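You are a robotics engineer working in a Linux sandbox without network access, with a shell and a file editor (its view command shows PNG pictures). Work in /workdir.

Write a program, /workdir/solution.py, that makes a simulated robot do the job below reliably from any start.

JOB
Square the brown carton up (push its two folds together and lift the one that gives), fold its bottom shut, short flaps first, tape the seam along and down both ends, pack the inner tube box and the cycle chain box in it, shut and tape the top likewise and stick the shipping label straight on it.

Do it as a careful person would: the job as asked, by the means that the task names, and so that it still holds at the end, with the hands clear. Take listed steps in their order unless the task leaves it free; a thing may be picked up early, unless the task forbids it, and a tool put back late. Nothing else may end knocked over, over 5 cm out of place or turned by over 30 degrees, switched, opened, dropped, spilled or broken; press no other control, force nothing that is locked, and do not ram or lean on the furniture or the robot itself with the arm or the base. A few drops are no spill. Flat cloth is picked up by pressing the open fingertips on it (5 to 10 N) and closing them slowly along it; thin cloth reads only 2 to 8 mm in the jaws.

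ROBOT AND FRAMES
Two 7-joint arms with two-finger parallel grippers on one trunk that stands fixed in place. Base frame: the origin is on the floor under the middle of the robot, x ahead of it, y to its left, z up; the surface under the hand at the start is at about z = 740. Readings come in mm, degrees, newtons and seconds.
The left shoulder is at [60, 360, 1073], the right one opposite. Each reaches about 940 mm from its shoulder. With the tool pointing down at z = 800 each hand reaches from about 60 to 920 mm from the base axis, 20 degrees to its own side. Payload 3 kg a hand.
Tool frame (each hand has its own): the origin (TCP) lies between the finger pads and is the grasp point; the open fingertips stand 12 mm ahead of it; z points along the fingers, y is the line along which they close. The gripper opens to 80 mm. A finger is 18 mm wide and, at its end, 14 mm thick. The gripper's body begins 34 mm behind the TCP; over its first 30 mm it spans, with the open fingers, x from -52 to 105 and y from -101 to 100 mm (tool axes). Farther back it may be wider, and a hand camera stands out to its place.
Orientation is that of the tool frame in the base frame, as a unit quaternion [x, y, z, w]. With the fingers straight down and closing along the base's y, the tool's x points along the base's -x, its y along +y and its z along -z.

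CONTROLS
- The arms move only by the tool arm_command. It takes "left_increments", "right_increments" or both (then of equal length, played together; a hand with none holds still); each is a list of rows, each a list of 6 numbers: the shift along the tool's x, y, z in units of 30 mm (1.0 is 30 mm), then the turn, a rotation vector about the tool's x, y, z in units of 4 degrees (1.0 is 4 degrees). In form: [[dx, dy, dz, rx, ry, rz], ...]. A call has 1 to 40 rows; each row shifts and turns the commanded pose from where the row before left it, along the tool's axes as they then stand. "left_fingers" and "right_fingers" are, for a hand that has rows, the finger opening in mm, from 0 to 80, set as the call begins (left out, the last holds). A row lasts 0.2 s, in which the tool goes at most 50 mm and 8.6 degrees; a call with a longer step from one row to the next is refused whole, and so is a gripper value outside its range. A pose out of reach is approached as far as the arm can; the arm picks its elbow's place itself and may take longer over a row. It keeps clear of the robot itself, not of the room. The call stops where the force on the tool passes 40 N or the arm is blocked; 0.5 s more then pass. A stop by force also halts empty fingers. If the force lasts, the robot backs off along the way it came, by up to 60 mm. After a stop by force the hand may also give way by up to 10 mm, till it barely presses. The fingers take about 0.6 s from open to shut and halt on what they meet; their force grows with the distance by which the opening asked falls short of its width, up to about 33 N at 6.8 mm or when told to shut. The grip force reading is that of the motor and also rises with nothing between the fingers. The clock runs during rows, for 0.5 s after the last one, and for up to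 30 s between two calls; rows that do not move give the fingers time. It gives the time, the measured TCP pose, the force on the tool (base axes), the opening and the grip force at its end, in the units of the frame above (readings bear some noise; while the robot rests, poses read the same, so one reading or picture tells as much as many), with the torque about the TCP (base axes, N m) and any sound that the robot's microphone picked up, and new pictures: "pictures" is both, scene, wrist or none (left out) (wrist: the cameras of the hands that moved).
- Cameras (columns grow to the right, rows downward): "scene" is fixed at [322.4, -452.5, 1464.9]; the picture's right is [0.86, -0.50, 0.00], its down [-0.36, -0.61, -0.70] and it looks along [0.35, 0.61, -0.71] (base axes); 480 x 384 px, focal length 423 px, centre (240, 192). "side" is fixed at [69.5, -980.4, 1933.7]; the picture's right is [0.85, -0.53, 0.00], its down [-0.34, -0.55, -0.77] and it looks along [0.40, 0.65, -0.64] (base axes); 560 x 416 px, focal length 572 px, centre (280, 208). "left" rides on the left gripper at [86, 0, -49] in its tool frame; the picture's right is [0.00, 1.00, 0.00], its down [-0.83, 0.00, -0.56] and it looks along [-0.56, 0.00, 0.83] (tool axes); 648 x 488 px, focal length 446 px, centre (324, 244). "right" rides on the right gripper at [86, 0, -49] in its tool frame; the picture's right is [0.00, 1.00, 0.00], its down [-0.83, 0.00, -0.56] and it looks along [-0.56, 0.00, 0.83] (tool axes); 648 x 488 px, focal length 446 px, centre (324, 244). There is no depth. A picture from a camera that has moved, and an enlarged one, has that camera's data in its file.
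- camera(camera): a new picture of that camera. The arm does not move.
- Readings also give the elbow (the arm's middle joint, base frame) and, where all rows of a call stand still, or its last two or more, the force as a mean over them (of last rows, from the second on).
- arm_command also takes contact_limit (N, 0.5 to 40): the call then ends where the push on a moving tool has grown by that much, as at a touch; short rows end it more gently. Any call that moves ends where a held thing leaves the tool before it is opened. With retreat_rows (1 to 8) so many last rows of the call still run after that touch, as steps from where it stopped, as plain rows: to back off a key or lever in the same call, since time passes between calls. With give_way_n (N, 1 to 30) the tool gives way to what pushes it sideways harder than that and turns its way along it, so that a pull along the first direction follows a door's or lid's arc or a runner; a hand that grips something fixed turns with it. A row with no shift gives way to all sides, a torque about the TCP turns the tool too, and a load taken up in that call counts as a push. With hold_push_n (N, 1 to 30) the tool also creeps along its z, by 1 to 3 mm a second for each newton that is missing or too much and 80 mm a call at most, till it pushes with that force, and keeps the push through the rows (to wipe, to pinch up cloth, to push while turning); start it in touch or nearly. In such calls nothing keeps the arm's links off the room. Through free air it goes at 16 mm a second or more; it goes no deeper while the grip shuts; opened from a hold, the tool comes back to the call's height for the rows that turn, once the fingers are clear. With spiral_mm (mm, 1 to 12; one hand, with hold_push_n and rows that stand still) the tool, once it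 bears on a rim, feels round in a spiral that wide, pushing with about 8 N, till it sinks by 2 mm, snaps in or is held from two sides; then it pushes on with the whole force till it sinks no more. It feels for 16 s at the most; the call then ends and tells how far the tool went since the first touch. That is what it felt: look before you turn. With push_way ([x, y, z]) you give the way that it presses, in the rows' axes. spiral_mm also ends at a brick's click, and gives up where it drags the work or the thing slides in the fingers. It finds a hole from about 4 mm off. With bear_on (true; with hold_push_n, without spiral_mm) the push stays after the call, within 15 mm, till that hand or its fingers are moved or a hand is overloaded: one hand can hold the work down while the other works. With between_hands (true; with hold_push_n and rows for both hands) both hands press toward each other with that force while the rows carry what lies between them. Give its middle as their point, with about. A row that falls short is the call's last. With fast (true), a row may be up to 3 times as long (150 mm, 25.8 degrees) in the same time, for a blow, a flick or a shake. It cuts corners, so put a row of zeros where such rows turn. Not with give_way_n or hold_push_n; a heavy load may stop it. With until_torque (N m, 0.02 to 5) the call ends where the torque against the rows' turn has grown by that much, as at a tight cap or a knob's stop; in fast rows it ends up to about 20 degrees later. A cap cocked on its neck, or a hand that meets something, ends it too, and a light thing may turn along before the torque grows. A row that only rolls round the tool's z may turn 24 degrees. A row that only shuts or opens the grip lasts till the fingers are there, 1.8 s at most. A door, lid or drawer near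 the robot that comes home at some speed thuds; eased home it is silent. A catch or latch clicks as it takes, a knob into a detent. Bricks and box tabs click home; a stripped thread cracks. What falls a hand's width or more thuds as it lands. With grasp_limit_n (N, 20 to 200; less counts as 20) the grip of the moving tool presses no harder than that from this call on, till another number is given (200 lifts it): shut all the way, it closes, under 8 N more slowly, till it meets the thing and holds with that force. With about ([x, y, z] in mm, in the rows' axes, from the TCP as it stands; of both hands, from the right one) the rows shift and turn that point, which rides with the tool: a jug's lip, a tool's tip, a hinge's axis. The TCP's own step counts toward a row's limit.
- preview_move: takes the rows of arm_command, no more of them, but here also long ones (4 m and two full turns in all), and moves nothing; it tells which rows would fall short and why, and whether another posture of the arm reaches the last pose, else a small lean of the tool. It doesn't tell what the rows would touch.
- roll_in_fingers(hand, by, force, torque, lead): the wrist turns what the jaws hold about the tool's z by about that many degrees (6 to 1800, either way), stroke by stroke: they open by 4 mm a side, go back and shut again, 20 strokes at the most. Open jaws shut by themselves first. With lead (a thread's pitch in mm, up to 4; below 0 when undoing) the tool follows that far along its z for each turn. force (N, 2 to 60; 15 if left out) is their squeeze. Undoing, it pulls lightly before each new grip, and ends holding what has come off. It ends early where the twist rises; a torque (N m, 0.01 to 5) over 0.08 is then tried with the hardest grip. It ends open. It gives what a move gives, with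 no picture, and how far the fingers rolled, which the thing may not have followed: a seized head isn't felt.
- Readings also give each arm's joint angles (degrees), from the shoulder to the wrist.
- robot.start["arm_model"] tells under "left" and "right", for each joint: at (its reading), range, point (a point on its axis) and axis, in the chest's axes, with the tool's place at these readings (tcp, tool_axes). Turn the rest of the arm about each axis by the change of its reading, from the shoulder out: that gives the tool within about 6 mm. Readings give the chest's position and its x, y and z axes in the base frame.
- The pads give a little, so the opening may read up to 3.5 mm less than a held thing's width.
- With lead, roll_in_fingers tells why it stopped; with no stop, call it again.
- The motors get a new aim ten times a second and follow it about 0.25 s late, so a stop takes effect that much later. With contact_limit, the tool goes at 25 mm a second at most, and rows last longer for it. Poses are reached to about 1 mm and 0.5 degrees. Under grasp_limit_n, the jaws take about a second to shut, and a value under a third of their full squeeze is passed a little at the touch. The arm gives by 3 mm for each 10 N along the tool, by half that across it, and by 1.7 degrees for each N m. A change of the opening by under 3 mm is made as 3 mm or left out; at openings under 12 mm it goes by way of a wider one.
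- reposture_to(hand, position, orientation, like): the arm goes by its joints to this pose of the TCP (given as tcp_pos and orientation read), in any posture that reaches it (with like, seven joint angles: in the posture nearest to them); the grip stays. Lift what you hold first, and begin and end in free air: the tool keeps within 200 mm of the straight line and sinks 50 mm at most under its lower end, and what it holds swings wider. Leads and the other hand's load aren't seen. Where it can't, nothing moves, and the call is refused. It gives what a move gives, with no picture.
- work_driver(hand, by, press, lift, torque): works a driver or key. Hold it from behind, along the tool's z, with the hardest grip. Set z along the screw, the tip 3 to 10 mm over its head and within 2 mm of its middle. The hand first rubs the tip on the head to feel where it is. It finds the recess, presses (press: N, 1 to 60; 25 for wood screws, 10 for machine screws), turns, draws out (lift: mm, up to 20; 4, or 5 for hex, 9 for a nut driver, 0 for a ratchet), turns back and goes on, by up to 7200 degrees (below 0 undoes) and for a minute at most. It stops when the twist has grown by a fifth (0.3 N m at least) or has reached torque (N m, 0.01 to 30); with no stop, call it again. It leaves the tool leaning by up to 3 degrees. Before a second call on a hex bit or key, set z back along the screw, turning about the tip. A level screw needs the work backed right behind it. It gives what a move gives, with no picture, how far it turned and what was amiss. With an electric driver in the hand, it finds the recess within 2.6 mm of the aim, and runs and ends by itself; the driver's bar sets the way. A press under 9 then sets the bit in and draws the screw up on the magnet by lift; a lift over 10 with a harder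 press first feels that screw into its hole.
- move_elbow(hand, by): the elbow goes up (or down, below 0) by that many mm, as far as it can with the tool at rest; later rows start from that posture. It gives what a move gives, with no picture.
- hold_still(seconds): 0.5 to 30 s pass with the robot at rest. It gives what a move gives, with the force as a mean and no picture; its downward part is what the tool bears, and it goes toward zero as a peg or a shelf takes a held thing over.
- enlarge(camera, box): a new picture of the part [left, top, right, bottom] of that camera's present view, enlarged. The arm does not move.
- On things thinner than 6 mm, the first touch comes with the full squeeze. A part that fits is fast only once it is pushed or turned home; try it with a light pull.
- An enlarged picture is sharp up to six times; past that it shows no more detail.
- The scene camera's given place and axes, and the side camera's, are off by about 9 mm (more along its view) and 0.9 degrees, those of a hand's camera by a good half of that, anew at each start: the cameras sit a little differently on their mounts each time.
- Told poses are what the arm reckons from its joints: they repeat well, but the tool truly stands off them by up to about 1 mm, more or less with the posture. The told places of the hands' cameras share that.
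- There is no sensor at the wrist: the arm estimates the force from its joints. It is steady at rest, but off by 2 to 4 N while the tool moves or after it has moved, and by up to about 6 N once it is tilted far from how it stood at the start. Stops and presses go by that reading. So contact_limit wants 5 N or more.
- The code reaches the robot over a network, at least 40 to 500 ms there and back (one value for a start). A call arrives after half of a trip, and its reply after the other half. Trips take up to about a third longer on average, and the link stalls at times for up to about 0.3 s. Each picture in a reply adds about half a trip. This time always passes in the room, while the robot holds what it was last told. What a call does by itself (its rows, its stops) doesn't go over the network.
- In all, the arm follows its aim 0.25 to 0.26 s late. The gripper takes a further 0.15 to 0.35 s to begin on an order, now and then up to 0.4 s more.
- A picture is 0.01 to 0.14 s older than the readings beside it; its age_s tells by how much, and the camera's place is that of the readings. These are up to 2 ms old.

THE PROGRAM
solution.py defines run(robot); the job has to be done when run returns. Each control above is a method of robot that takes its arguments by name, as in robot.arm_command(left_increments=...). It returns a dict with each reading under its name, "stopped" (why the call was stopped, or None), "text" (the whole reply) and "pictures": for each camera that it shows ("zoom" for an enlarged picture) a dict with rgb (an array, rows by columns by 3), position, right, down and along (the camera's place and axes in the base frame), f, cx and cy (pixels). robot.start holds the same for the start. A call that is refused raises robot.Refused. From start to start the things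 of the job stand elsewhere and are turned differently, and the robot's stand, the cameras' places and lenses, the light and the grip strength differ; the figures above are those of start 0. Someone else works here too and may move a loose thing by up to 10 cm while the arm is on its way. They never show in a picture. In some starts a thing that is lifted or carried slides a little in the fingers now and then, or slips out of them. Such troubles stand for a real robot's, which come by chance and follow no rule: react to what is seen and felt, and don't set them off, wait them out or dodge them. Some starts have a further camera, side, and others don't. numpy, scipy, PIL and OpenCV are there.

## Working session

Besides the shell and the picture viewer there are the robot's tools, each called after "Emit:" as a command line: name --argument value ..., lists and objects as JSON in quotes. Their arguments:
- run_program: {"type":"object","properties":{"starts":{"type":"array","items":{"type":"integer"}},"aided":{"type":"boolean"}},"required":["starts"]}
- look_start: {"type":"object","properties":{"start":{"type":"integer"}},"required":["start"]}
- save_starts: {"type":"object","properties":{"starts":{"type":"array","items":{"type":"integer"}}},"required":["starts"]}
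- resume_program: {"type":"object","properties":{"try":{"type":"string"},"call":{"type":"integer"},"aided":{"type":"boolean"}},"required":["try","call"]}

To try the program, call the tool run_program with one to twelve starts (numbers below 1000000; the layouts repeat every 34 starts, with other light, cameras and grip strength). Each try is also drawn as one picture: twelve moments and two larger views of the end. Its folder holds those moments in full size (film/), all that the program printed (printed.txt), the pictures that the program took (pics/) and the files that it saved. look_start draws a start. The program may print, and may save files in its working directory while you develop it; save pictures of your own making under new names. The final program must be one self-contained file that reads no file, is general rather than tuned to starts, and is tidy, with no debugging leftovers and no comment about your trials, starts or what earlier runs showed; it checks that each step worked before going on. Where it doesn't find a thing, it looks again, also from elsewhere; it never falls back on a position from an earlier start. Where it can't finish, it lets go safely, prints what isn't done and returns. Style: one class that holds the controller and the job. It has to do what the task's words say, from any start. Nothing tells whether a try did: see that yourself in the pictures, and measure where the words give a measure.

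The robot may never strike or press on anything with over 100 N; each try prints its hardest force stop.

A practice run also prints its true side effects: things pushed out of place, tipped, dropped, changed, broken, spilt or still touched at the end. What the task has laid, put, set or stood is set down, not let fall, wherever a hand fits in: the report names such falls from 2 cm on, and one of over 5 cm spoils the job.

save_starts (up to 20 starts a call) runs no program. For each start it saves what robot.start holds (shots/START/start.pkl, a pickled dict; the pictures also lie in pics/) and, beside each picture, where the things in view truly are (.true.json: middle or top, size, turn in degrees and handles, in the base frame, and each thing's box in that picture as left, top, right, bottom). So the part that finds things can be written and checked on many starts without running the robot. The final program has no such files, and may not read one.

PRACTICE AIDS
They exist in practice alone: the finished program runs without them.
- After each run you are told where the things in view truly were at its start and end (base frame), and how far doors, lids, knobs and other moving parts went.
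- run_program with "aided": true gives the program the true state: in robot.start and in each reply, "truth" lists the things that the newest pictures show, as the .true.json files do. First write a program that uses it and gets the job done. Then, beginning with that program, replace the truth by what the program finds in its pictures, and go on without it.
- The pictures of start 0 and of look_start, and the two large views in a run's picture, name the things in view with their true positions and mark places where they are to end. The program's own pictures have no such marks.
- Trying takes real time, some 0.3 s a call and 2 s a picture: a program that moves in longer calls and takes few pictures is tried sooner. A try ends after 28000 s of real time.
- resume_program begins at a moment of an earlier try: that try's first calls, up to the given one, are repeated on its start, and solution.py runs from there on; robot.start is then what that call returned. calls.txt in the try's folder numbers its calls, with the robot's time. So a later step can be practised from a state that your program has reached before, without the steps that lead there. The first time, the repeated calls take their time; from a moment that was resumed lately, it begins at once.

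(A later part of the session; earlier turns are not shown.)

```bash
cd /workdir && cat src/2_arm.py
```

```text
class CartonPacker:
    """The controller of both arms and the job."""

    def __init__(self, robot):
        self.robot = robot
        self.reading = robot.start
        self.arms = {hand: self.arm_model(robot.start, hand) for hand in HANDS}
        self.aim = {hand: self.tool(hand) for hand in HANDS}
        self.asked = dict.fromkeys(HANDS, 80.0)          # the openings last asked for
        self.strength = 20.0                             # the grip force, as far as it has shown
        self.load = dict.fromkeys(HANDS, NO_BALLS)
        self.busy = set()                                # hands that have to stay where they are
        self.mounts = dict.fromkeys(HANDS, np.eye(4))    # how each camera sits off its told place
        self.table_colour = {}
        self.room = {"table": np.array([[0, 0, 1, TABLE]])}
        self.edge = None                                 # the table's front edge, as a plane
        self.bench = None                                # the middle of the place to work at
        self.looks = dict(LOOKS)
        self.at = {}                                     # the things' poses
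        self.things = {}                                 # their convex solids
        self.doubted = np.eye(4)
        self.attitude, self.under, self.shear, self.flaps = "on its side", 0, 2.0, np.zeros(4)
        self.to_pack = list(GOODS)
        self.tape_laid = self.taped = self.labelled = False
        self.tries = 0                                   # at the present step
        self.gun_place = None                            # where the gun is to go back to
        self.label_grip = self.label_spot = None         # how the label is held, and where it was laid
        self.proven = {}                                 # postures that served each hand in each kind of script
        self.random = np.random.RandomState(0)

    # ------------------------------------------------------------------ readings and moves

    def tool(self, hand):
        pose = shift(self.reading[hand + "_tcp_pos"])
        pose[:3, :3] = Rotation.from_quat(self.reading[hand + "_orientation"]).as_matrix()
        return pose

    def joints(self, hand):
        return np.array(self.reading[hand + "_joint angles"], float)

    def opening(self, hand):
        return self.reading[hand + "_opening"]

    def note(self, reply):
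        self.reading = reply
        self.strength = max(self.strength, *(reply[hand + "_finger_force"] - 1 for hand in HANDS))
        if reply["stopped"]:
            self.aim = {hand: self.tool(hand) for hand in HANDS}
            for hand in HANDS:
                if "(%s hand): the held thing left" % hand in reply["stopped"]:
                    self.asked[hand] = max(self.asked[hand], 12)
                    self.busy, self.load[hand] = self.busy - {hand}, NO_BALLS
        return reply["stopped"]

    def move(self, step=30.0, turn=6.0, fingers=None, rest=0, touch=None, wary=False, squeeze=None, grip=200,
             **ways):
        """Run through way points, `step` mm and `turn` degrees a row at the most.

        With `touch` the move may end at a push of that force, and a `wary` one fails at a light
        push. With `squeeze` both hands press toward each other. `grip` limits the fingers' force."""
        fingers = fingers or {}
        self.asked.update(fingers)
        hands = [hand for hand in HANDS if hand in ways or hand in fingers]
        way = dense(side_by_side(ways, {hand: self.aim[hand] for hand in hands}), step, turn)
        way = np.concatenate([way] + [way[-1:]] * rest)
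        for first in range(0, len(way) - 1, 40):
            part = way[first:first + 41]
            order = {hand + "_fingers": float(width) for hand, width in fingers.items()}
            if touch or wary:
                order["contact_limit"] = float(touch or 12)
            if fingers:
                order["grasp_limit_n"] = float(grip)
            if squeeze:
                order.update(hold_push_n=float(squeeze), between_hands=True)
            for i, hand in enumerate(hands):
                rows = inverse(part[:-1, i]) @ part[1:, i]
                turns = Rotation.from_matrix(rows[:, :3, :3]).as_rotvec(degrees=True)
                order[hand + "_increments"] = np.hstack([rows[:, :3, 3] / 30, turns / 4]).tolist()
                self.aim[hand] = part[-1, i]
            stopped = self.note(self.robot.arm_command(**order))
            if stopped and touch and "as was asked" in stopped:
                return
            if stopped or "out of reach" in self.reading["text"]:
                self.aim.update({hand: self.tool(hand) for hand in hands})
                raise RuntimeError("a move fell short: %s" % (stopped or "out of reach"))

    def holds(self, hand):
        return self.asked[hand] == 0 and self.opening(hand) > 1.2

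    def push(self, hand, force, way, before):
        """Nudge a hand along `way` till it pushes with `force` more than in the reading `before`, or
        till its jaws give; returns the shift. A push across the gun is told best by its leverage."""
        lever = np.cross(self.tool(hand)[:3, :3] @ carried(inverse(GUN_GRASP), ROLLER), way) / 1000
        gauge, scale, stiffness = "_contact_force", way, 2.2
        if self.load[hand] is GUN_BALLS and abs(way[2]) < 0.5:
            gauge, scale, stiffness = "_ft_torque", lever / (lever @ lever), 1.0
        start, gone = self.aim[hand], 0.0
        for _ in range(6):
            missing = force - np.subtract(before[hand + gauge], self.reading[hand + gauge]) @ scale
            pried = self.holds(hand) and self.opening(hand) > before[hand + "_opening"] + 0.25
            if abs(missing) < 1.3 + force / 10 or (missing > 0 and (pried or gone >= 14)):
                break
            gone += np.clip(missing / stiffness, -4, 4)
            self.move(step=4, **{hand: [shift(gone * way) @ start]})
        return shift(gone * way)

    def play(self, script):
        """Run a script. A step with "push" ends at that force, and the hand's later steps are
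        shifted to suit. A step with "holds" has to leave something in that hand."""
        offsets = dict.fromkeys(HANDS, np.eye(4))
        try:
            for step in script:
                step = {key: [offsets[key] @ pose for pose in value] if key in HANDS else value
                        for key, value in step.items()}
                force, holder = step.pop("push", None), step.pop("holds", None)
                hand = "left" if "left" in step else "right"
                way, before = [self.aim[hand], *step.get(hand, ())], self.reading
                self.move(**step)
                if force:
                    offsets[hand] = self.push(hand, force, unit((way[-1] - way[-2])[:3, 3]), before) @ offsets[hand]
                if holder and not self.holds(holder):
                    raise RuntimeError("the %s hand is empty" % holder)
        except RuntimeError:
            self.back_off([hand for hand in HANDS if any(hand in step for step in script)])
            raise

    def back_off(self, hands):
        """After a mishap, set down what the hands hold (but for gun and label) and draw them clear."""
        def go(hand, way, **how):
            try:
                self.move(step=8, rest=3, **how, **{hand: [shift(way) @ self.tool(hand)]})
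            except RuntimeError as trouble:
                print("While backing off, %s" % trouble)

        for hand in hands:
            if not self.holds(hand):
                self.load[hand] = NO_BALLS
        for hand in [hand for hand in hands if self.load[hand] is NO_BALLS and hand not in self.busy]:
            if self.holds(hand):
                go(hand, (TABLE - self.tool(hand)[2, 3]) * Z, touch=8)
                go(hand, 0 * Z, fingers={hand: np.clip(self.opening(hand) + 14, 40, 80)})
                go(hand, -70 * self.tool(hand)[:3, 2])
            else:
                go(hand, 12 * Z - 55 * self.tool(hand)[:3, 2], fingers={hand: max(self.asked[hand], 20)})
        for hand in hands:
            go(hand, 100 * Z)

    def wait(self, seconds):
        self.note(self.robot.hold_still(seconds=seconds))

    # ------------------------------------------------------------------ the arms' model

    @staticmethod
    def arm_model(start, hand):
        told, chest = start["arm_model"][hand], np.array(start["chest position"])
        axes = unit(np.array(told["axis"], float))
        low, high = np.array(told["range"], float).T
        tool = shift(told["tcp"] + chest)
        tool[:3, :3] = Rotation.from_matrix(np.array(told["tool_axes"]).T).as_matrix()
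        seeds = low + (high - low) * (0.1 + 0.8 * np.random.RandomState(1).rand(64, 7))
        seeds = seeds * vec(0.6, 0.5, 0.6, 0, 1, 0.5, 1) + vec(0, 10, 0, 120, 0, 25, 0)
        return dict(at=np.array(told["at"]), low=low, high=high, points=told["point"] + chest,
                    axes=axes, cross=np.array([np.cross(np.eye(3), a) for a in axes]),
                    tool=tool, seeds=seeds)

    def forward(self, hand, q):
        """Tool poses, joint points and joint axes for rows of joint angles."""
        arm = self.arms[hand]
        angle = np.radians(q - arm["at"])[..., None, None]
        turns = np.eye(3) + np.sin(angle) * arm["cross"] + (1 - np.cos(angle)) * (arm["cross"] @ arm["cross"])
        points, axes = np.empty((2, len(q), 7, 3))
        points[:, 0], axes[:, 0], turn = arm["points"][0], arm["axes"][0], turns[:, 0]
        for j in range(1, 7):
            points[:, j] = points[:, j - 1] + turn @ (arm["points"][j] - arm["points"][j - 1])
            axes[:, j] = turn @ arm["axes"][j]
            turn = turn @ turns[:, j]
        tool = np.tile(np.eye(4), (len(q), 1, 1))
        tool[:, :3, :3] = turn @ arm["tool"][:3, :3]
        tool[:, :3, 3] = points[:, 6] + turn @ (arm["tool"][:3, 3] - arm["points"][6])
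        return tool, points, axes

    def solve(self, hand, target, q, rounds):
        """Least joint moves toward `target`, as the controller makes them, and what is left."""
        arm = self.arms[hand]
        for i in range(rounds + 1):
            tool, points, axes = self.forward(hand, q)
            off = target[..., :3, :3] @ np.swapaxes(tool[:, :3, :3], 1, 2)
            turn = (off - np.swapaxes(off, 1, 2))[:, [2, 0, 1], [1, 2, 0]] / 2
            turn = unit(turn) * np.arctan2(norm(turn), (np.einsum("nii->n", off) - 1) / 2)[:, None]
            miss = np.hstack([(target[..., :3, 3] - tool[:, :3, 3]) / 300, turn])
            if i == rounds:
                return q, norm(miss) * 300
            jacobian = np.concatenate([np.cross(axes, tool[:, None, :3, 3] - points) / 300, axes], 2)
            change = (jacobian @ np.linalg.solve(
                np.swapaxes(jacobian, 1, 2) @ jacobian + 1e-3 * np.eye(6), miss[..., None]))[..., 0]
            change /= np.maximum(1, 2 * np.abs(change).max(1))[:, None]
            q = np.clip(q + np.degrees(change), arm["low"], arm["high"])

    def hand_balls(self, hand):
        return np.vstack([HAND_BALLS, self.load[hand]])

    def balls(self, hand, q):
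        """Centres and radii of balls that fill the arm (first) and the hand with its load."""
        tool, points, axes = self.forward(hand, q)
        shoulder, upper, elbow, wrist = (points[:, j] for j in (1, 2, 3, 5))
        fore = wrist - axes[:, 4] * np.sum((wrist - elbow) * axes[:, 4], 1)[:, None]
        fork = 0.35 * fore + 0.65 * wrist
        arm = [shoulder + 70 * axes[:, 1], shoulder - 70 * axes[:, 1], shoulder - 150 * Z,
               0.55 * shoulder + 0.45 * upper, 0.2 * shoulder + 0.8 * upper,
               elbow + 50 * axes[:, 3], elbow - 50 * axes[:, 3], 0.72 * fore + 0.28 * wrist,
               0.5 * (fore + wrist), fork + 60 * axes[:, 5], fork - 60 * axes[:, 5],
               wrist + 72 * axes[:, 5], wrist - 72 * axes[:, 5], wrist]
        held = self.hand_balls(hand)
        return np.concatenate([np.stack(arm, 1), carried(tool, held[:, :3])], 1), np.r_[ARM_RADII, held[:, 3]]

    @staticmethod
    def gap(centres, radii, solids):
        """How far balls keep from convex solids, over the last axis of balls."""
        gaps = np.full(centres.shape[:-2], 200.0)
        for planes in solids:
            outside = (centres @ planes[:, :3].T - planes[:, 3]).max(-1)
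            gaps = np.minimum(gaps, (outside - radii).min(-1))
        return gaps

    @staticmethod
    def apart(one, two):
        """The gaps between all balls of one set and all of another."""
        squares = (np.sum(one[0] ** 2, -1)[..., None] + np.sum(two[0] ** 2, -1)[..., None, :]
                   - 2 * one[0] @ np.swapaxes(two[0], -1, -2))
        return np.sqrt(np.maximum(squares, 0)) - one[1][:, None] - two[1]

    def own_gap(self, centres, radii):
        """The gap of an arm to the room, of its hand to its own links and of its wrist to its shoulder."""
        def some(first, last):
            return centres[..., first:last, :], radii[first:last]

        links = len(ARM_RADII)
        return np.minimum.reduce([self.gap(*some(3, links), self.room.values()),
                                  self.apart(some(0, 9), some(links + 3, None)).min((-1, -2)) + 15,
                                  self.apart(some(0, 3), some(9, links + 3)).min((-1, -2)) - 8])

    def solids(self, ignore=()):
        return ([planes for name, planes in self.room.items() if name not in ignore]
                + [planes for name, solids in self.things.items() if name not in ignore for planes in solids])

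    # ------------------------------------------------------------------ planning

    def follow(self, hand, ways, q, solids, avoid):
        """The joint path along each way from a posture at its start, and the path's least margin."""
        arm, path, score = self.arms[hand], [], np.full(len(q), 20.0)
        for k in range(ways.shape[1]):
            before = q
            q, miss = self.solve(hand, ways[:, k], q, 3)
            centres, radii = self.balls(hand, q)
            gap = np.minimum.reduce([self.own_gap(centres, radii), self.apart((centres, radii), avoid).min((1, 2)),
                                     self.gap(centres[:, WRIST], radii[WRIST], solids)])
            score = np.minimum.reduce([
                score, np.minimum(q - arm["low"], arm["high"] - q).min(1), q[:, 3] - 35, gap / 2,
                (45 - np.abs(q - before).max(1)) / 1.5, 30 - 10 * miss])
            path.append(q)
        return np.stack(path, 1), score

    def postures(self, hand, ways, width, ignore, avoid, hints=()):
        """For each way, the best few joint paths along it, as (score, path), the best first."""
        held, solids, length = self.hand_balls(hand), self.solids(ignore), max(map(len, ways))
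        ways = np.array([np.concatenate([w] + [w[-1:]] * (length - len(w))) for w in ways])
        tips, worked_on = finger_balls(width), ("table", "carton") if self.taped else ("table",)
        room = np.minimum(
            self.gap(carried(ways, held[:, :3]), held[:, 3], solids),
            self.gap(carried(ways, tips[:, :3]), tips[:, 3], self.solids((*ignore, *worked_on))) + 5).min(1) / 2
        free, usable = hand not in self.busy, np.flatnonzero(room > -6)
        seeds = [*hints, *self.arms[hand]["seeds"][:max(15, 500 // max(len(usable), 1))]]
        seeds = [self.joints(hand)] + free * seeds
        starts, found = list(itertools.product(usable, seeds)), [[] for _ in ways]
        for _ in range(1 + free):
            if not starts:
                break
            index, q = map(np.array, zip(*starts))
            q, miss = self.solve(hand, ways[index, 0], q, 24)
            index = index[miss < 1]
            paths, scores = self.follow(hand, ways[index], q[miss < 1], solids, avoid)
            scores = np.minimum(scores, room[index])
            awkward = (norm(paths[:, 0] - self.joints(hand)) / 100
                       + np.maximum(0, np.abs(paths[:, 0, [0, 2]]) - 85).sum(1) / 15)
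            for i, score, path in zip(index, scores - awkward * np.clip(scores / 12, 0.1, 1), paths):
                found[i].append((score, path))
            found = list(map(self.best_few, found))
            starts = [(i, path[0] + 18 * self.random.randn(7)) for i, paths in enumerate(found)
                      for score, path in paths[:2] * 4 if -30 < score and paths[0][0] < min(room[i] - 2, 12)]
        return found

    @staticmethod
    def best_few(paths):
        kept = []
        for score, path in sorted(paths, key=lambda entry: -entry[0]):
            if len(kept) < 5 and all(np.abs(path[0] - other[0]).max() > 12 for _, other in kept):
                kept.append((score, path))
        return kept

    def rate(self, scripts, ignore=(), avoid=None):
        """For each script a score (above 0: it can be played) and the hands' joint paths."""
        lines = [timeline(script) for script in scripts]
        found = [{} for _ in lines]
        for hand in HANDS:
            users = [i for i, line in enumerate(lines) if hand in line]
            if not users:
                continue
            keep_off = avoid or (self.arms[OTHER[hand]]["points"][:1], vec(170))
            if OTHER[hand] in self.busy and OTHER[hand] not in lines[users[0]]:
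                keep_off = self.standing(OTHER[hand])
            widths = [step["fingers"][hand] for step in scripts[users[0]] if hand in step.get("fingers", ())]
            ways = [lines[i][hand] for i in users]
            width, hints = max(widths, default=self.opening(hand)), self.proven.get((hand, len(scripts[0])), ())
            for i, paths in zip(users, self.postures(hand, ways, width, ignore, keep_off, hints)):
                found[i][hand] = [(score, path[:len(lines[i][hand])]) for score, path in paths]
        rated = [self.best_pair(paths) for paths in found]
        for score, paths in sorted(rated, key=lambda entry: entry[0])[-3:]:
            for hand in paths if score > -2 else ():
                kind = hand, len(scripts[0])
                self.proven[kind] = [paths[hand][0], *self.proven.get(kind, ())][:5]
        return rated

    def best_pair(self, paths):
        best, links = (-99.0, None), len(ARM_RADII) + 3
        for choice in itertools.product(*paths.values()):
            score = min(s for s, _ in choice) + 0.02 * sum(s for s, _ in choice)
            chosen = {hand: path for hand, (_, path) in zip(paths, choice)}
            if len(chosen) == 2 and score > max(best[0], -10):
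                gaps = self.apart(*(self.balls(hand, path) for hand, path in chosen.items()))
                gaps[:, links:, links:] += 25
                score = min(score, gaps.min() / 2 + 0.05 * score)
            if score > best[0]:
                best = score, chosen
        return best

    def standing(self, hand):
        centres, radii = self.balls(hand, self.joints(hand)[None])
        return centres[0], radii

    def prepare(self, what, scripts, costs=0.0, ignore=()):
        """Choose among scripts, bring the hands to the start of the best and return its number."""
        for attempt in range(2):
            rated = self.rate(scripts, ignore)
            scores = np.array([score for score, _ in rated])
            order = [i for i in np.argsort(costs - scores + 1000 * (scores < 0)) if scores[i] > -2]
            for i in order[:4]:
                if self.bring(rated[i][1]):
                    return i
            if not order or attempt:
                raise RuntimeError("the arms find no way to " + what)
            for hand in sorted(set(HANDS) - self.busy):
                self.park(hand)

    def bring(self, paths):
        """Bring hands to the first postures of their paths, and an idle arm out of their way."""
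        for hand, path in paths.items():
            idle = OTHER[hand]
            if idle not in paths and idle not in self.busy:
                centres, radii = self.balls(hand, path)
                swept = centres.reshape(-1, 3), np.tile(radii + FINGER, len(path))
                if self.apart(swept, self.standing(idle)).min() < 20:
                    self.park(idle, swept)
        waiting = {hand: path[0] for hand, path in paths.items()}
        for attempt in range(3):
            for hand in list(waiting) * 2:
                if hand in waiting and self.travel(hand, waiting[hand]):
                    del waiting[hand]
            if not waiting:
                return True
            blocker = OTHER[list(waiting)[attempt % len(waiting)]]
            if blocker not in self.busy and attempt < 2:
                self.park(blocker)
                if blocker in paths:
                    waiting[blocker] = paths[blocker][0]
        return False

    def park(self, hand, avoid=None):
        """Put a hand high up on its own side."""
        side = 1 if hand == "left" else -1
        spots = list(itertools.product((280, 420), (150, 300, 450, 600), (1120, 1270)))
        rated = self.rate([[{hand: [lean(vec(x, side * y, z), -X, 0)]}] for x, y, z in spots], avoid=avoid)
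        order = np.argsort([-score - (min(y, 450) + z - x) / 100 for (score, _), (x, y, z) in zip(rated, spots)])
        return any(rated[i][0] > 0 and self.travel(hand, rated[i][1][hand][0]) for i in order[:5])

    def route(self, hand, goal):
        """Postures to go through by straight joint moves, clear of everything; None if none."""
        arm, start = self.arms[hand], self.joints(hand)
        solids, other = self.solids(), self.standing(OTHER[hand])
        held = np.vstack([self.hand_balls(hand), finger_balls(self.opening(hand))])

        def gaps(q):
            centres, radii = self.balls(hand, q)
            ends = carried(self.forward(hand, q)[0], held[:, :3])
            return np.column_stack([
                self.own_gap(centres, radii), self.gap(centres[:, WRIST], radii[WRIST], solids),
                self.gap(ends, held[:, 3], solids), self.apart((centres, radii), other).min((1, 2))])

        at_start, at_goal = gaps(np.array([start, goal]))

        def clear(q):
            need = np.minimum(at_start + 0.3 * np.abs(q - start).max(1)[:, None],
                              at_goal + 0.3 * np.abs(q - goal).max(1)[:, None])
            return (gaps(q) > np.minimum(need - 4, 25)).all(1)

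        def free(a, b):
            return clear(np.linspace(a, b, int(np.abs(b - a).max() / 2.5) + 2)).all()

        if at_goal[3] < -3:
            return None
        if free(start, goal):
            return [start, goal]
        ends = np.array([start, goal])
        raised = [self.solve(hand, shift(up * Z) @ self.forward(hand, ends)[0], ends, 8)[0] for up in (70, 150, 260)]
        line = np.linspace(*raised[-1], 300)
        strays = line + self.random.randn(300, 7) * self.random.uniform(5, 40, (300, 1))
        stops = np.clip(np.vstack([*raised, line[::30], strays]), arm["low"] + 6, arm["high"] - 6)
        stops = np.vstack([ends, stops[clear(stops)]])
        lengths, checked = norm(stops[:, None] - stops) + 15, set()
        for _ in range(500):
            before, chain = dijkstra(lengths, indices=1, return_predecessors=True)[1], [0]
            while before[chain[-1]] >= 0:
                chain.append(before[chain[-1]])
            if chain[-1] != 1:
                break
            for i, j in zip(chain, chain[1:]):
                if (i, j) not in checked and not free(stops[i], stops[j]):
                    lengths[i, j] = lengths[j, i] = 0
                    break
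                checked.add((i, j))
            else:
                return list(stops[chain])
        return None

    def travel(self, hand, goal):
        """Go to a posture through free air; False if there is no way."""
        if np.abs(goal - self.joints(hand)).max() < 0.3:
            return True
        stops = self.route(hand, goal)
        if stops is None:
            return False
        legs = list(zip(stops, stops[1:]))
        # Long legs are run fast, which would turn the gun in a weak grip.
        longest = 50 if self.load[hand] is GUN_BALLS and self.strength < 31 else np.inf
        while legs:
            a, b = legs.pop(0)
            tools = self.forward(hand, np.linspace(a, b, 9))[0]
            line = tools[:, :3, 3]
            if (norm(line - np.linspace(line[0], line[-1], 9)).max() > 90 or np.abs(b - a).max() > 100
                    or line[:, 2].min() < min(line[0, 2], line[-1, 2]) - 25 or norm(line[-1] - line[0]) > longest):
                legs[:0] = [(a, (a + b) / 2), ((a + b) / 2, b)]
                continue
            try:
                stopped = self.note(self.robot.reposture_to(
                    hand=hand, position=line[-1].tolist(), like=b.tolist(),
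                    orientation=Rotation.from_matrix(tools[-1, :3, :3]).as_quat().tolist()))
            except self.robot.Refused:
                return False
            self.aim[hand] = self.tool(hand)
            if stopped:
                raise RuntimeError("a move through the air was stopped: " + stopped)
        return True
```

```bash
cd /workdir && for s in 2064 2070; do cat runs/115_start$s/printed.txt | tail -20; ls runs/115_start$s/pics | grep png | tail -30 | tr '\n' ' '; done; tail -60 runs/115_start2070/calls.txt | cut -c1-200; cat tools/sheet.py
```

```text
While squaring the carton, a move fell short: stopped in row 5 (right hand): the force on the tool passed its limit at 40 N (the readings are from after the stop); the commanded pose is now the measured one; looking again.
While taping the bottom, a move fell short: stopped in row 8 (left hand): the held thing left the tool; the commanded pose is now the measured one; looking again.
While taping the bottom, the gun does not sit square in the hand; looking again.
While taping the bottom, a move fell short: stopped in row 5 (right hand): the held thing left the tool; the commanded pose is now the measured one; looking again.
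While taping the bottom, the gun does not sit square in the hand; looking again.
While taping the bottom, a move fell short: stopped in row 8 (right hand): the held thing left the tool; the commanded pose is now the measured one; looking again.
While taping the bottom, the gun does not sit square in the hand; looking again.
While taping the bottom, the gun does not sit square in the hand; looking again.
Not done: taping the bottom and what follows it (it failed again and again).
461_right.png 465_right.png 470_right.png 476_left.png 478_right.png 481_right.png 484_right.png 487_right.png 491_right.png 495_right.png 500_right.png 508_right.png 512_left.png 514_right.png 518_right.png 521_right.png 525_right.png 530_right.png 555_right.png 585_right.png 589_left.png 591_right.png 595_right.png 598_right.png 602_right.png 607_right.png 639_right.png 670_right.png 674_left.png 676_right.png While taping the bottom, a move through the air was stopped: stopped (right hand): the held thing left the tool; the commanded pose is now the measured one; looking again.
While packing the cycle chain box, a move fell short: out of reach; looking again.
While packing the cycle chain box, a move fell short: out of reach; looking again.
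While packing the cycle chain box, a move fell short: out of reach; looking again.
While packing the cycle chain box, a move fell short: out of reach; looking again.
While backing off, a move fell short: out of reach
While packing the cycle chain box, a move fell short: out of reach; looking again.
While backing off, a move fell short: out of reach
While packing the cycle chain box, a move fell short: out of reach; looking again.
While backing off, a move fell short: out of reach
While packing the cycle chain box, a move fell short: out of reach; looking again.
While packing the cycle chain box, a move fell short: out of reach; looking again.
Not done: packing the cycle chain box and what follows it (it failed again and again).
558_left.png 562_left.png 564_right.png 568_right.png 584_left.png 586_right.png 590_left.png 595_left.png 597_right.png 602_right.png 617_left.png 619_right.png 623_left.png 628_left.png 630_right.png 635_right.png 647_left.png 649_right.png 654_left.png 659_left.png 661_right.png 665_right.png 678_left.png 680_right.png 684_left.png 689_left.png 691_right.png 694_right.png 711_left.png 713_right.png 602 1412.1 s reposture_to
603 1413.4 s hold_still
604 1413.7 s camera
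605 1416.3 s reposture_to
606 1418.4 s reposture_to
607 1420.4 s reposture_to
608 1421.7 s hold_still
609 1422.0 s camera
610 1423.5 s hold_still
611 1423.8 s camera
612 1428.0 s reposture_to
613 1431.1 s reposture_to
614 1432.3 s hold_still
615 1432.6 s camera
616 1434.3 s arm_command
617 1439.5 s arm_command
618 1442.7 s arm_command
619 1445.2 s arm_command
620 1452.5 s arm_command
621 1454.4 s arm_command
622 1457.7 s arm_command
623 1463.3 s arm_command
624 1470.4 s reposture_to
625 1473.6 s reposture_to
626 1474.9 s hold_still
627 1475.3 s camera
628 1476.9 s hold_still
629 1477.1 s camera
630 1480.1 s reposture_to
631 1482.7 s reposture_to
632 1484.0 s hold_still
633 1484.3 s camera
634 1488.0 s reposture_to
635 1490.2 s reposture_to
636 1492.2 s reposture_to
637 1493.5 s hold_still
638 1493.8 s camera
639 1495.3 s hold_still
640 1495.5 s camera
641 1500.5 s reposture_to
642 1501.8 s hold_still
643 1502.0 s camera
644 1503.7 s arm_command
645 1509.0 s arm_command
646 1512.2 s arm_command
647 1517.5 s arm_command
648 1527.2 s arm_command
649 1529.0 s arm_command
650 1532.2 s arm_command
651 1536.1 s arm_command
652 1542.0 s reposture_to
653 1544.8 s reposture_to
654 1546.9 s reposture_to
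655 1549.6 s reposture_to
656 1551.9 s reposture_to
657 1555.2 s reposture_to
658 1556.4 s hold_still
659 1556.7 s camera
660 1558.2 s hold_still
661 1558.4 s camera
"""sheet.py RUN out cols width first last : contact sheet of a run's own pictures"""
import sys,glob,os
from PIL import Image,ImageDraw
run,out,cols,w,a,b=sys.argv[1],sys.argv[2],*map(int,sys.argv[3:7])
fs=[f for f in sorted(glob.glob(f'runs/{run}/pics/*.png')) if a<=int(os.path.basename(f)[:3])<=b]
h=w*3//4
M=Image.new('RGB',(w*cols,h*((len(fs)+cols-1)//cols)))
for i,f in enumerate(fs):
    im=Image.open(f).convert('RGB').resize((w,h),Image.LANCZOS); d=ImageDraw.Draw(im); d.rectangle((0,0,60,12),fill=0); d.text((2,1),os.path.basename(f)[:5],fill=(255,255,0)); M.paste(im,(w*(i%cols),h*(i//cols)))
M.save(out)
```

```bash
cd /workdir && python3 tools/sheet.py 115_start2064 /tmp/s1.png 6 300 440 676 && python3 tools/sheet.py 115_start2070 /tmp/s2.png 5 360 555 690 && ls runs/115_start2070 && grep -n "def packing" -A22 src/4_script.py && grep -n "def straightening" -A16 src/4_script.py && grep -n "def taping" -A48 src/4_script.py
```

```text
calls.txt
film
film.png
pics
printed.txt
solution.py
247:    def packing(hand, grasp, release, width):
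248-        """Take a box by its long sides, carry it over the flaps and let it go as low as the hand gets."""
249-        over = [shift(Z * (release[2, 3] + 105 - pose[2, 3])) @ pose for pose in (grasp, release)]
250-        return [
251-            {hand: [shift(110 * Z) @ grasp], "fingers": {hand: width + 18}},
252-            {hand: [grasp], "step": 5, "wary": True},
253-            {"fingers": {hand: 0}, "rest": 7, "grip": 20, "holds": hand},
254-            {hand: over, "step": 20, "holds": hand},
255-            {hand: [release], "step": 10, "holds": hand},
256-            {"fingers": {hand: width + 10}, "rest": 4},
257-            {hand: over[1:], "step": 20}]
258-
259-    @staticmethod
260-    def dragging(hand, start, end, slant, side):
261-        """Press on a box's top with the fingertip on that side alone, and draw it along the table."""
262-        def at(pose, up, **how):
263-            return dict(how, **{hand: [pose @ pressing_at(up * Z, X, slant) @ tipped]})
264-
265-        tipped = shift(-18 * side * Y) @ spin(X, 9 * side, vec(0, 18 * side, 12.6))
266-        return [at(start, 110, fingers={hand: 12}), at(start, 14, step=15), at(start, 3, step=4),
267-                at(start, -1.5, step=1.5, push=7), at(end, -1.5, step=6), at(end, 110, step=15)]
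268-
269-    @staticmethod
200:    def straightening(self, along, tilt, slant):
201-        """Hold the gun nose down over the top and push its side plate back square to the jaws."""
202-        gun = self.gun_at(along, 130, tilt)
203-
204-        def pusher(off):
205-            return [lean(carried(gun, vec(105, -38, -12.5 - off)), X, -slant)]
206-
207-        return [dict(left=pusher(85), right=[gun @ GUN_GRASP], fingers=dict(left=0)),
208-                dict(left=pusher(0), step=5), dict(left=pusher(70), step=15)]
209-
210-    def taping(self, hold_at, slant, tilt=22):
211-        """Press tape on up the first end, roll it along the seam and down the other, in the top's frame.
212-        The weaker the grip, the more the gun leans at that end, so that the wall does not pry it loose."""
213-        last = np.interp(self.strength, [22, 31], [-74, -58])
214-
215-        def gun(*points, **how):
216-            return dict(how, right=[self.gun_at(*point) @ GUN_GRASP for point in points])
210:    def taping(self, hold_at, slant, tilt=22):
211-        """Press tape on up the first end, roll it along the seam and down the other, in the top's frame.
212-        The weaker the grip, the more the gun leans at that end, so that the wall does not pry it loose."""
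213-        last = np.interp(self.strength, [22, 31], [-74, -58])
214-
215-        def gun(*points, **how):
216-            return dict(how, right=[self.gun_at(*point) @ GUN_GRASP for point in points])
217-
218-        def holder(*heights, **how):
219-            return dict(how, left=[lean(vec(0, hold_at, h), Y, -slant) @ shift(-12.6 * Z) for h in heights])
220-
221-        def steadier(*heights, **how):
222-            return dict(how, left=[lean(vec(55 + max(0, h - 20), hold_at / 4, h), -X, 30) @ shift(-12 * Z)
223-                                   for h in heights])
224-
225-        return [
226-            dict(holder(130, 65, fingers=dict(left=70)), **gun((-165, 90, tilt))),
227-            holder(-8, step=6, push=20),
228-            gun((-150, -42, tilt), step=15),
229-            gun((-119, -42, tilt), step=4, push=7),
230-            gun((-119, -38, tilt), (-126, -34, tilt), (-126, -24, tilt), (-119, -26, tilt), step=4, rest=2),
231-            gun((-119, -22, tilt), (-126, -18, tilt), (-126, -8, tilt), (-119, -10, tilt), step=4, rest=2),
232-            gun((-129, 0, tilt), (-127, 22, tilt), (-104, 24, 10), step=6),
233-            gun((-104, 8, 10), step=4, push=11),
234-            gun((-70, 8, 10), step=5),
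235-            dict(left=holder(90)["left"] + steadier(190)["left"], step=25),
236-            gun((-20, 9, -10), (40, 9, -30), (100, 9, -45), step=7),
237-            steadier(20, step=20),
238-            steadier(-6, step=5, push=24),
239-            gun((108, 22, -47), (135, 22, -50), (135, -8, -54), step=6, turn=4),
240-            gun((127, -8, -54), (124, -8, last), (118, -8, last), step=5, turn=4, push=7),
241-            gun((118, -43, last), step=4),
242-            gun((116, -43, -50), step=4, turn=4),
243-            gun((116, -43, -35), step=4, turn=2),
244-            dict(gun((150, -45, -35), (150, 90, -35), step=12), **steadier(20, 130))]
245-
246-    @staticmethod
247-    def packing(hand, grasp, release, width):
248-        """Take a box by its long sides, carry it over the flaps and let it go as low as the hand gets."""
249-        over = [shift(Z * (release[2, 3] + 105 - pose[2, 3])) @ pose for pose in (grasp, release)]
250-        return [
251-            {hand: [shift(110 * Z) @ grasp], "fingers": {hand: width + 18}},
252-            {hand: [grasp], "step": 5, "wary": True},
253-            {"fingers": {hand: 0}, "rest": 7, "grip": 20, "holds": hand},
254-            {hand: over, "step": 20, "holds": hand},
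255-            {hand: [release], "step": 10, "holds": hand},
256-            {"fingers": {hand: width + 10}, "rest": 4},
257-            {hand: over[1:], "step": 20}]
258-
```

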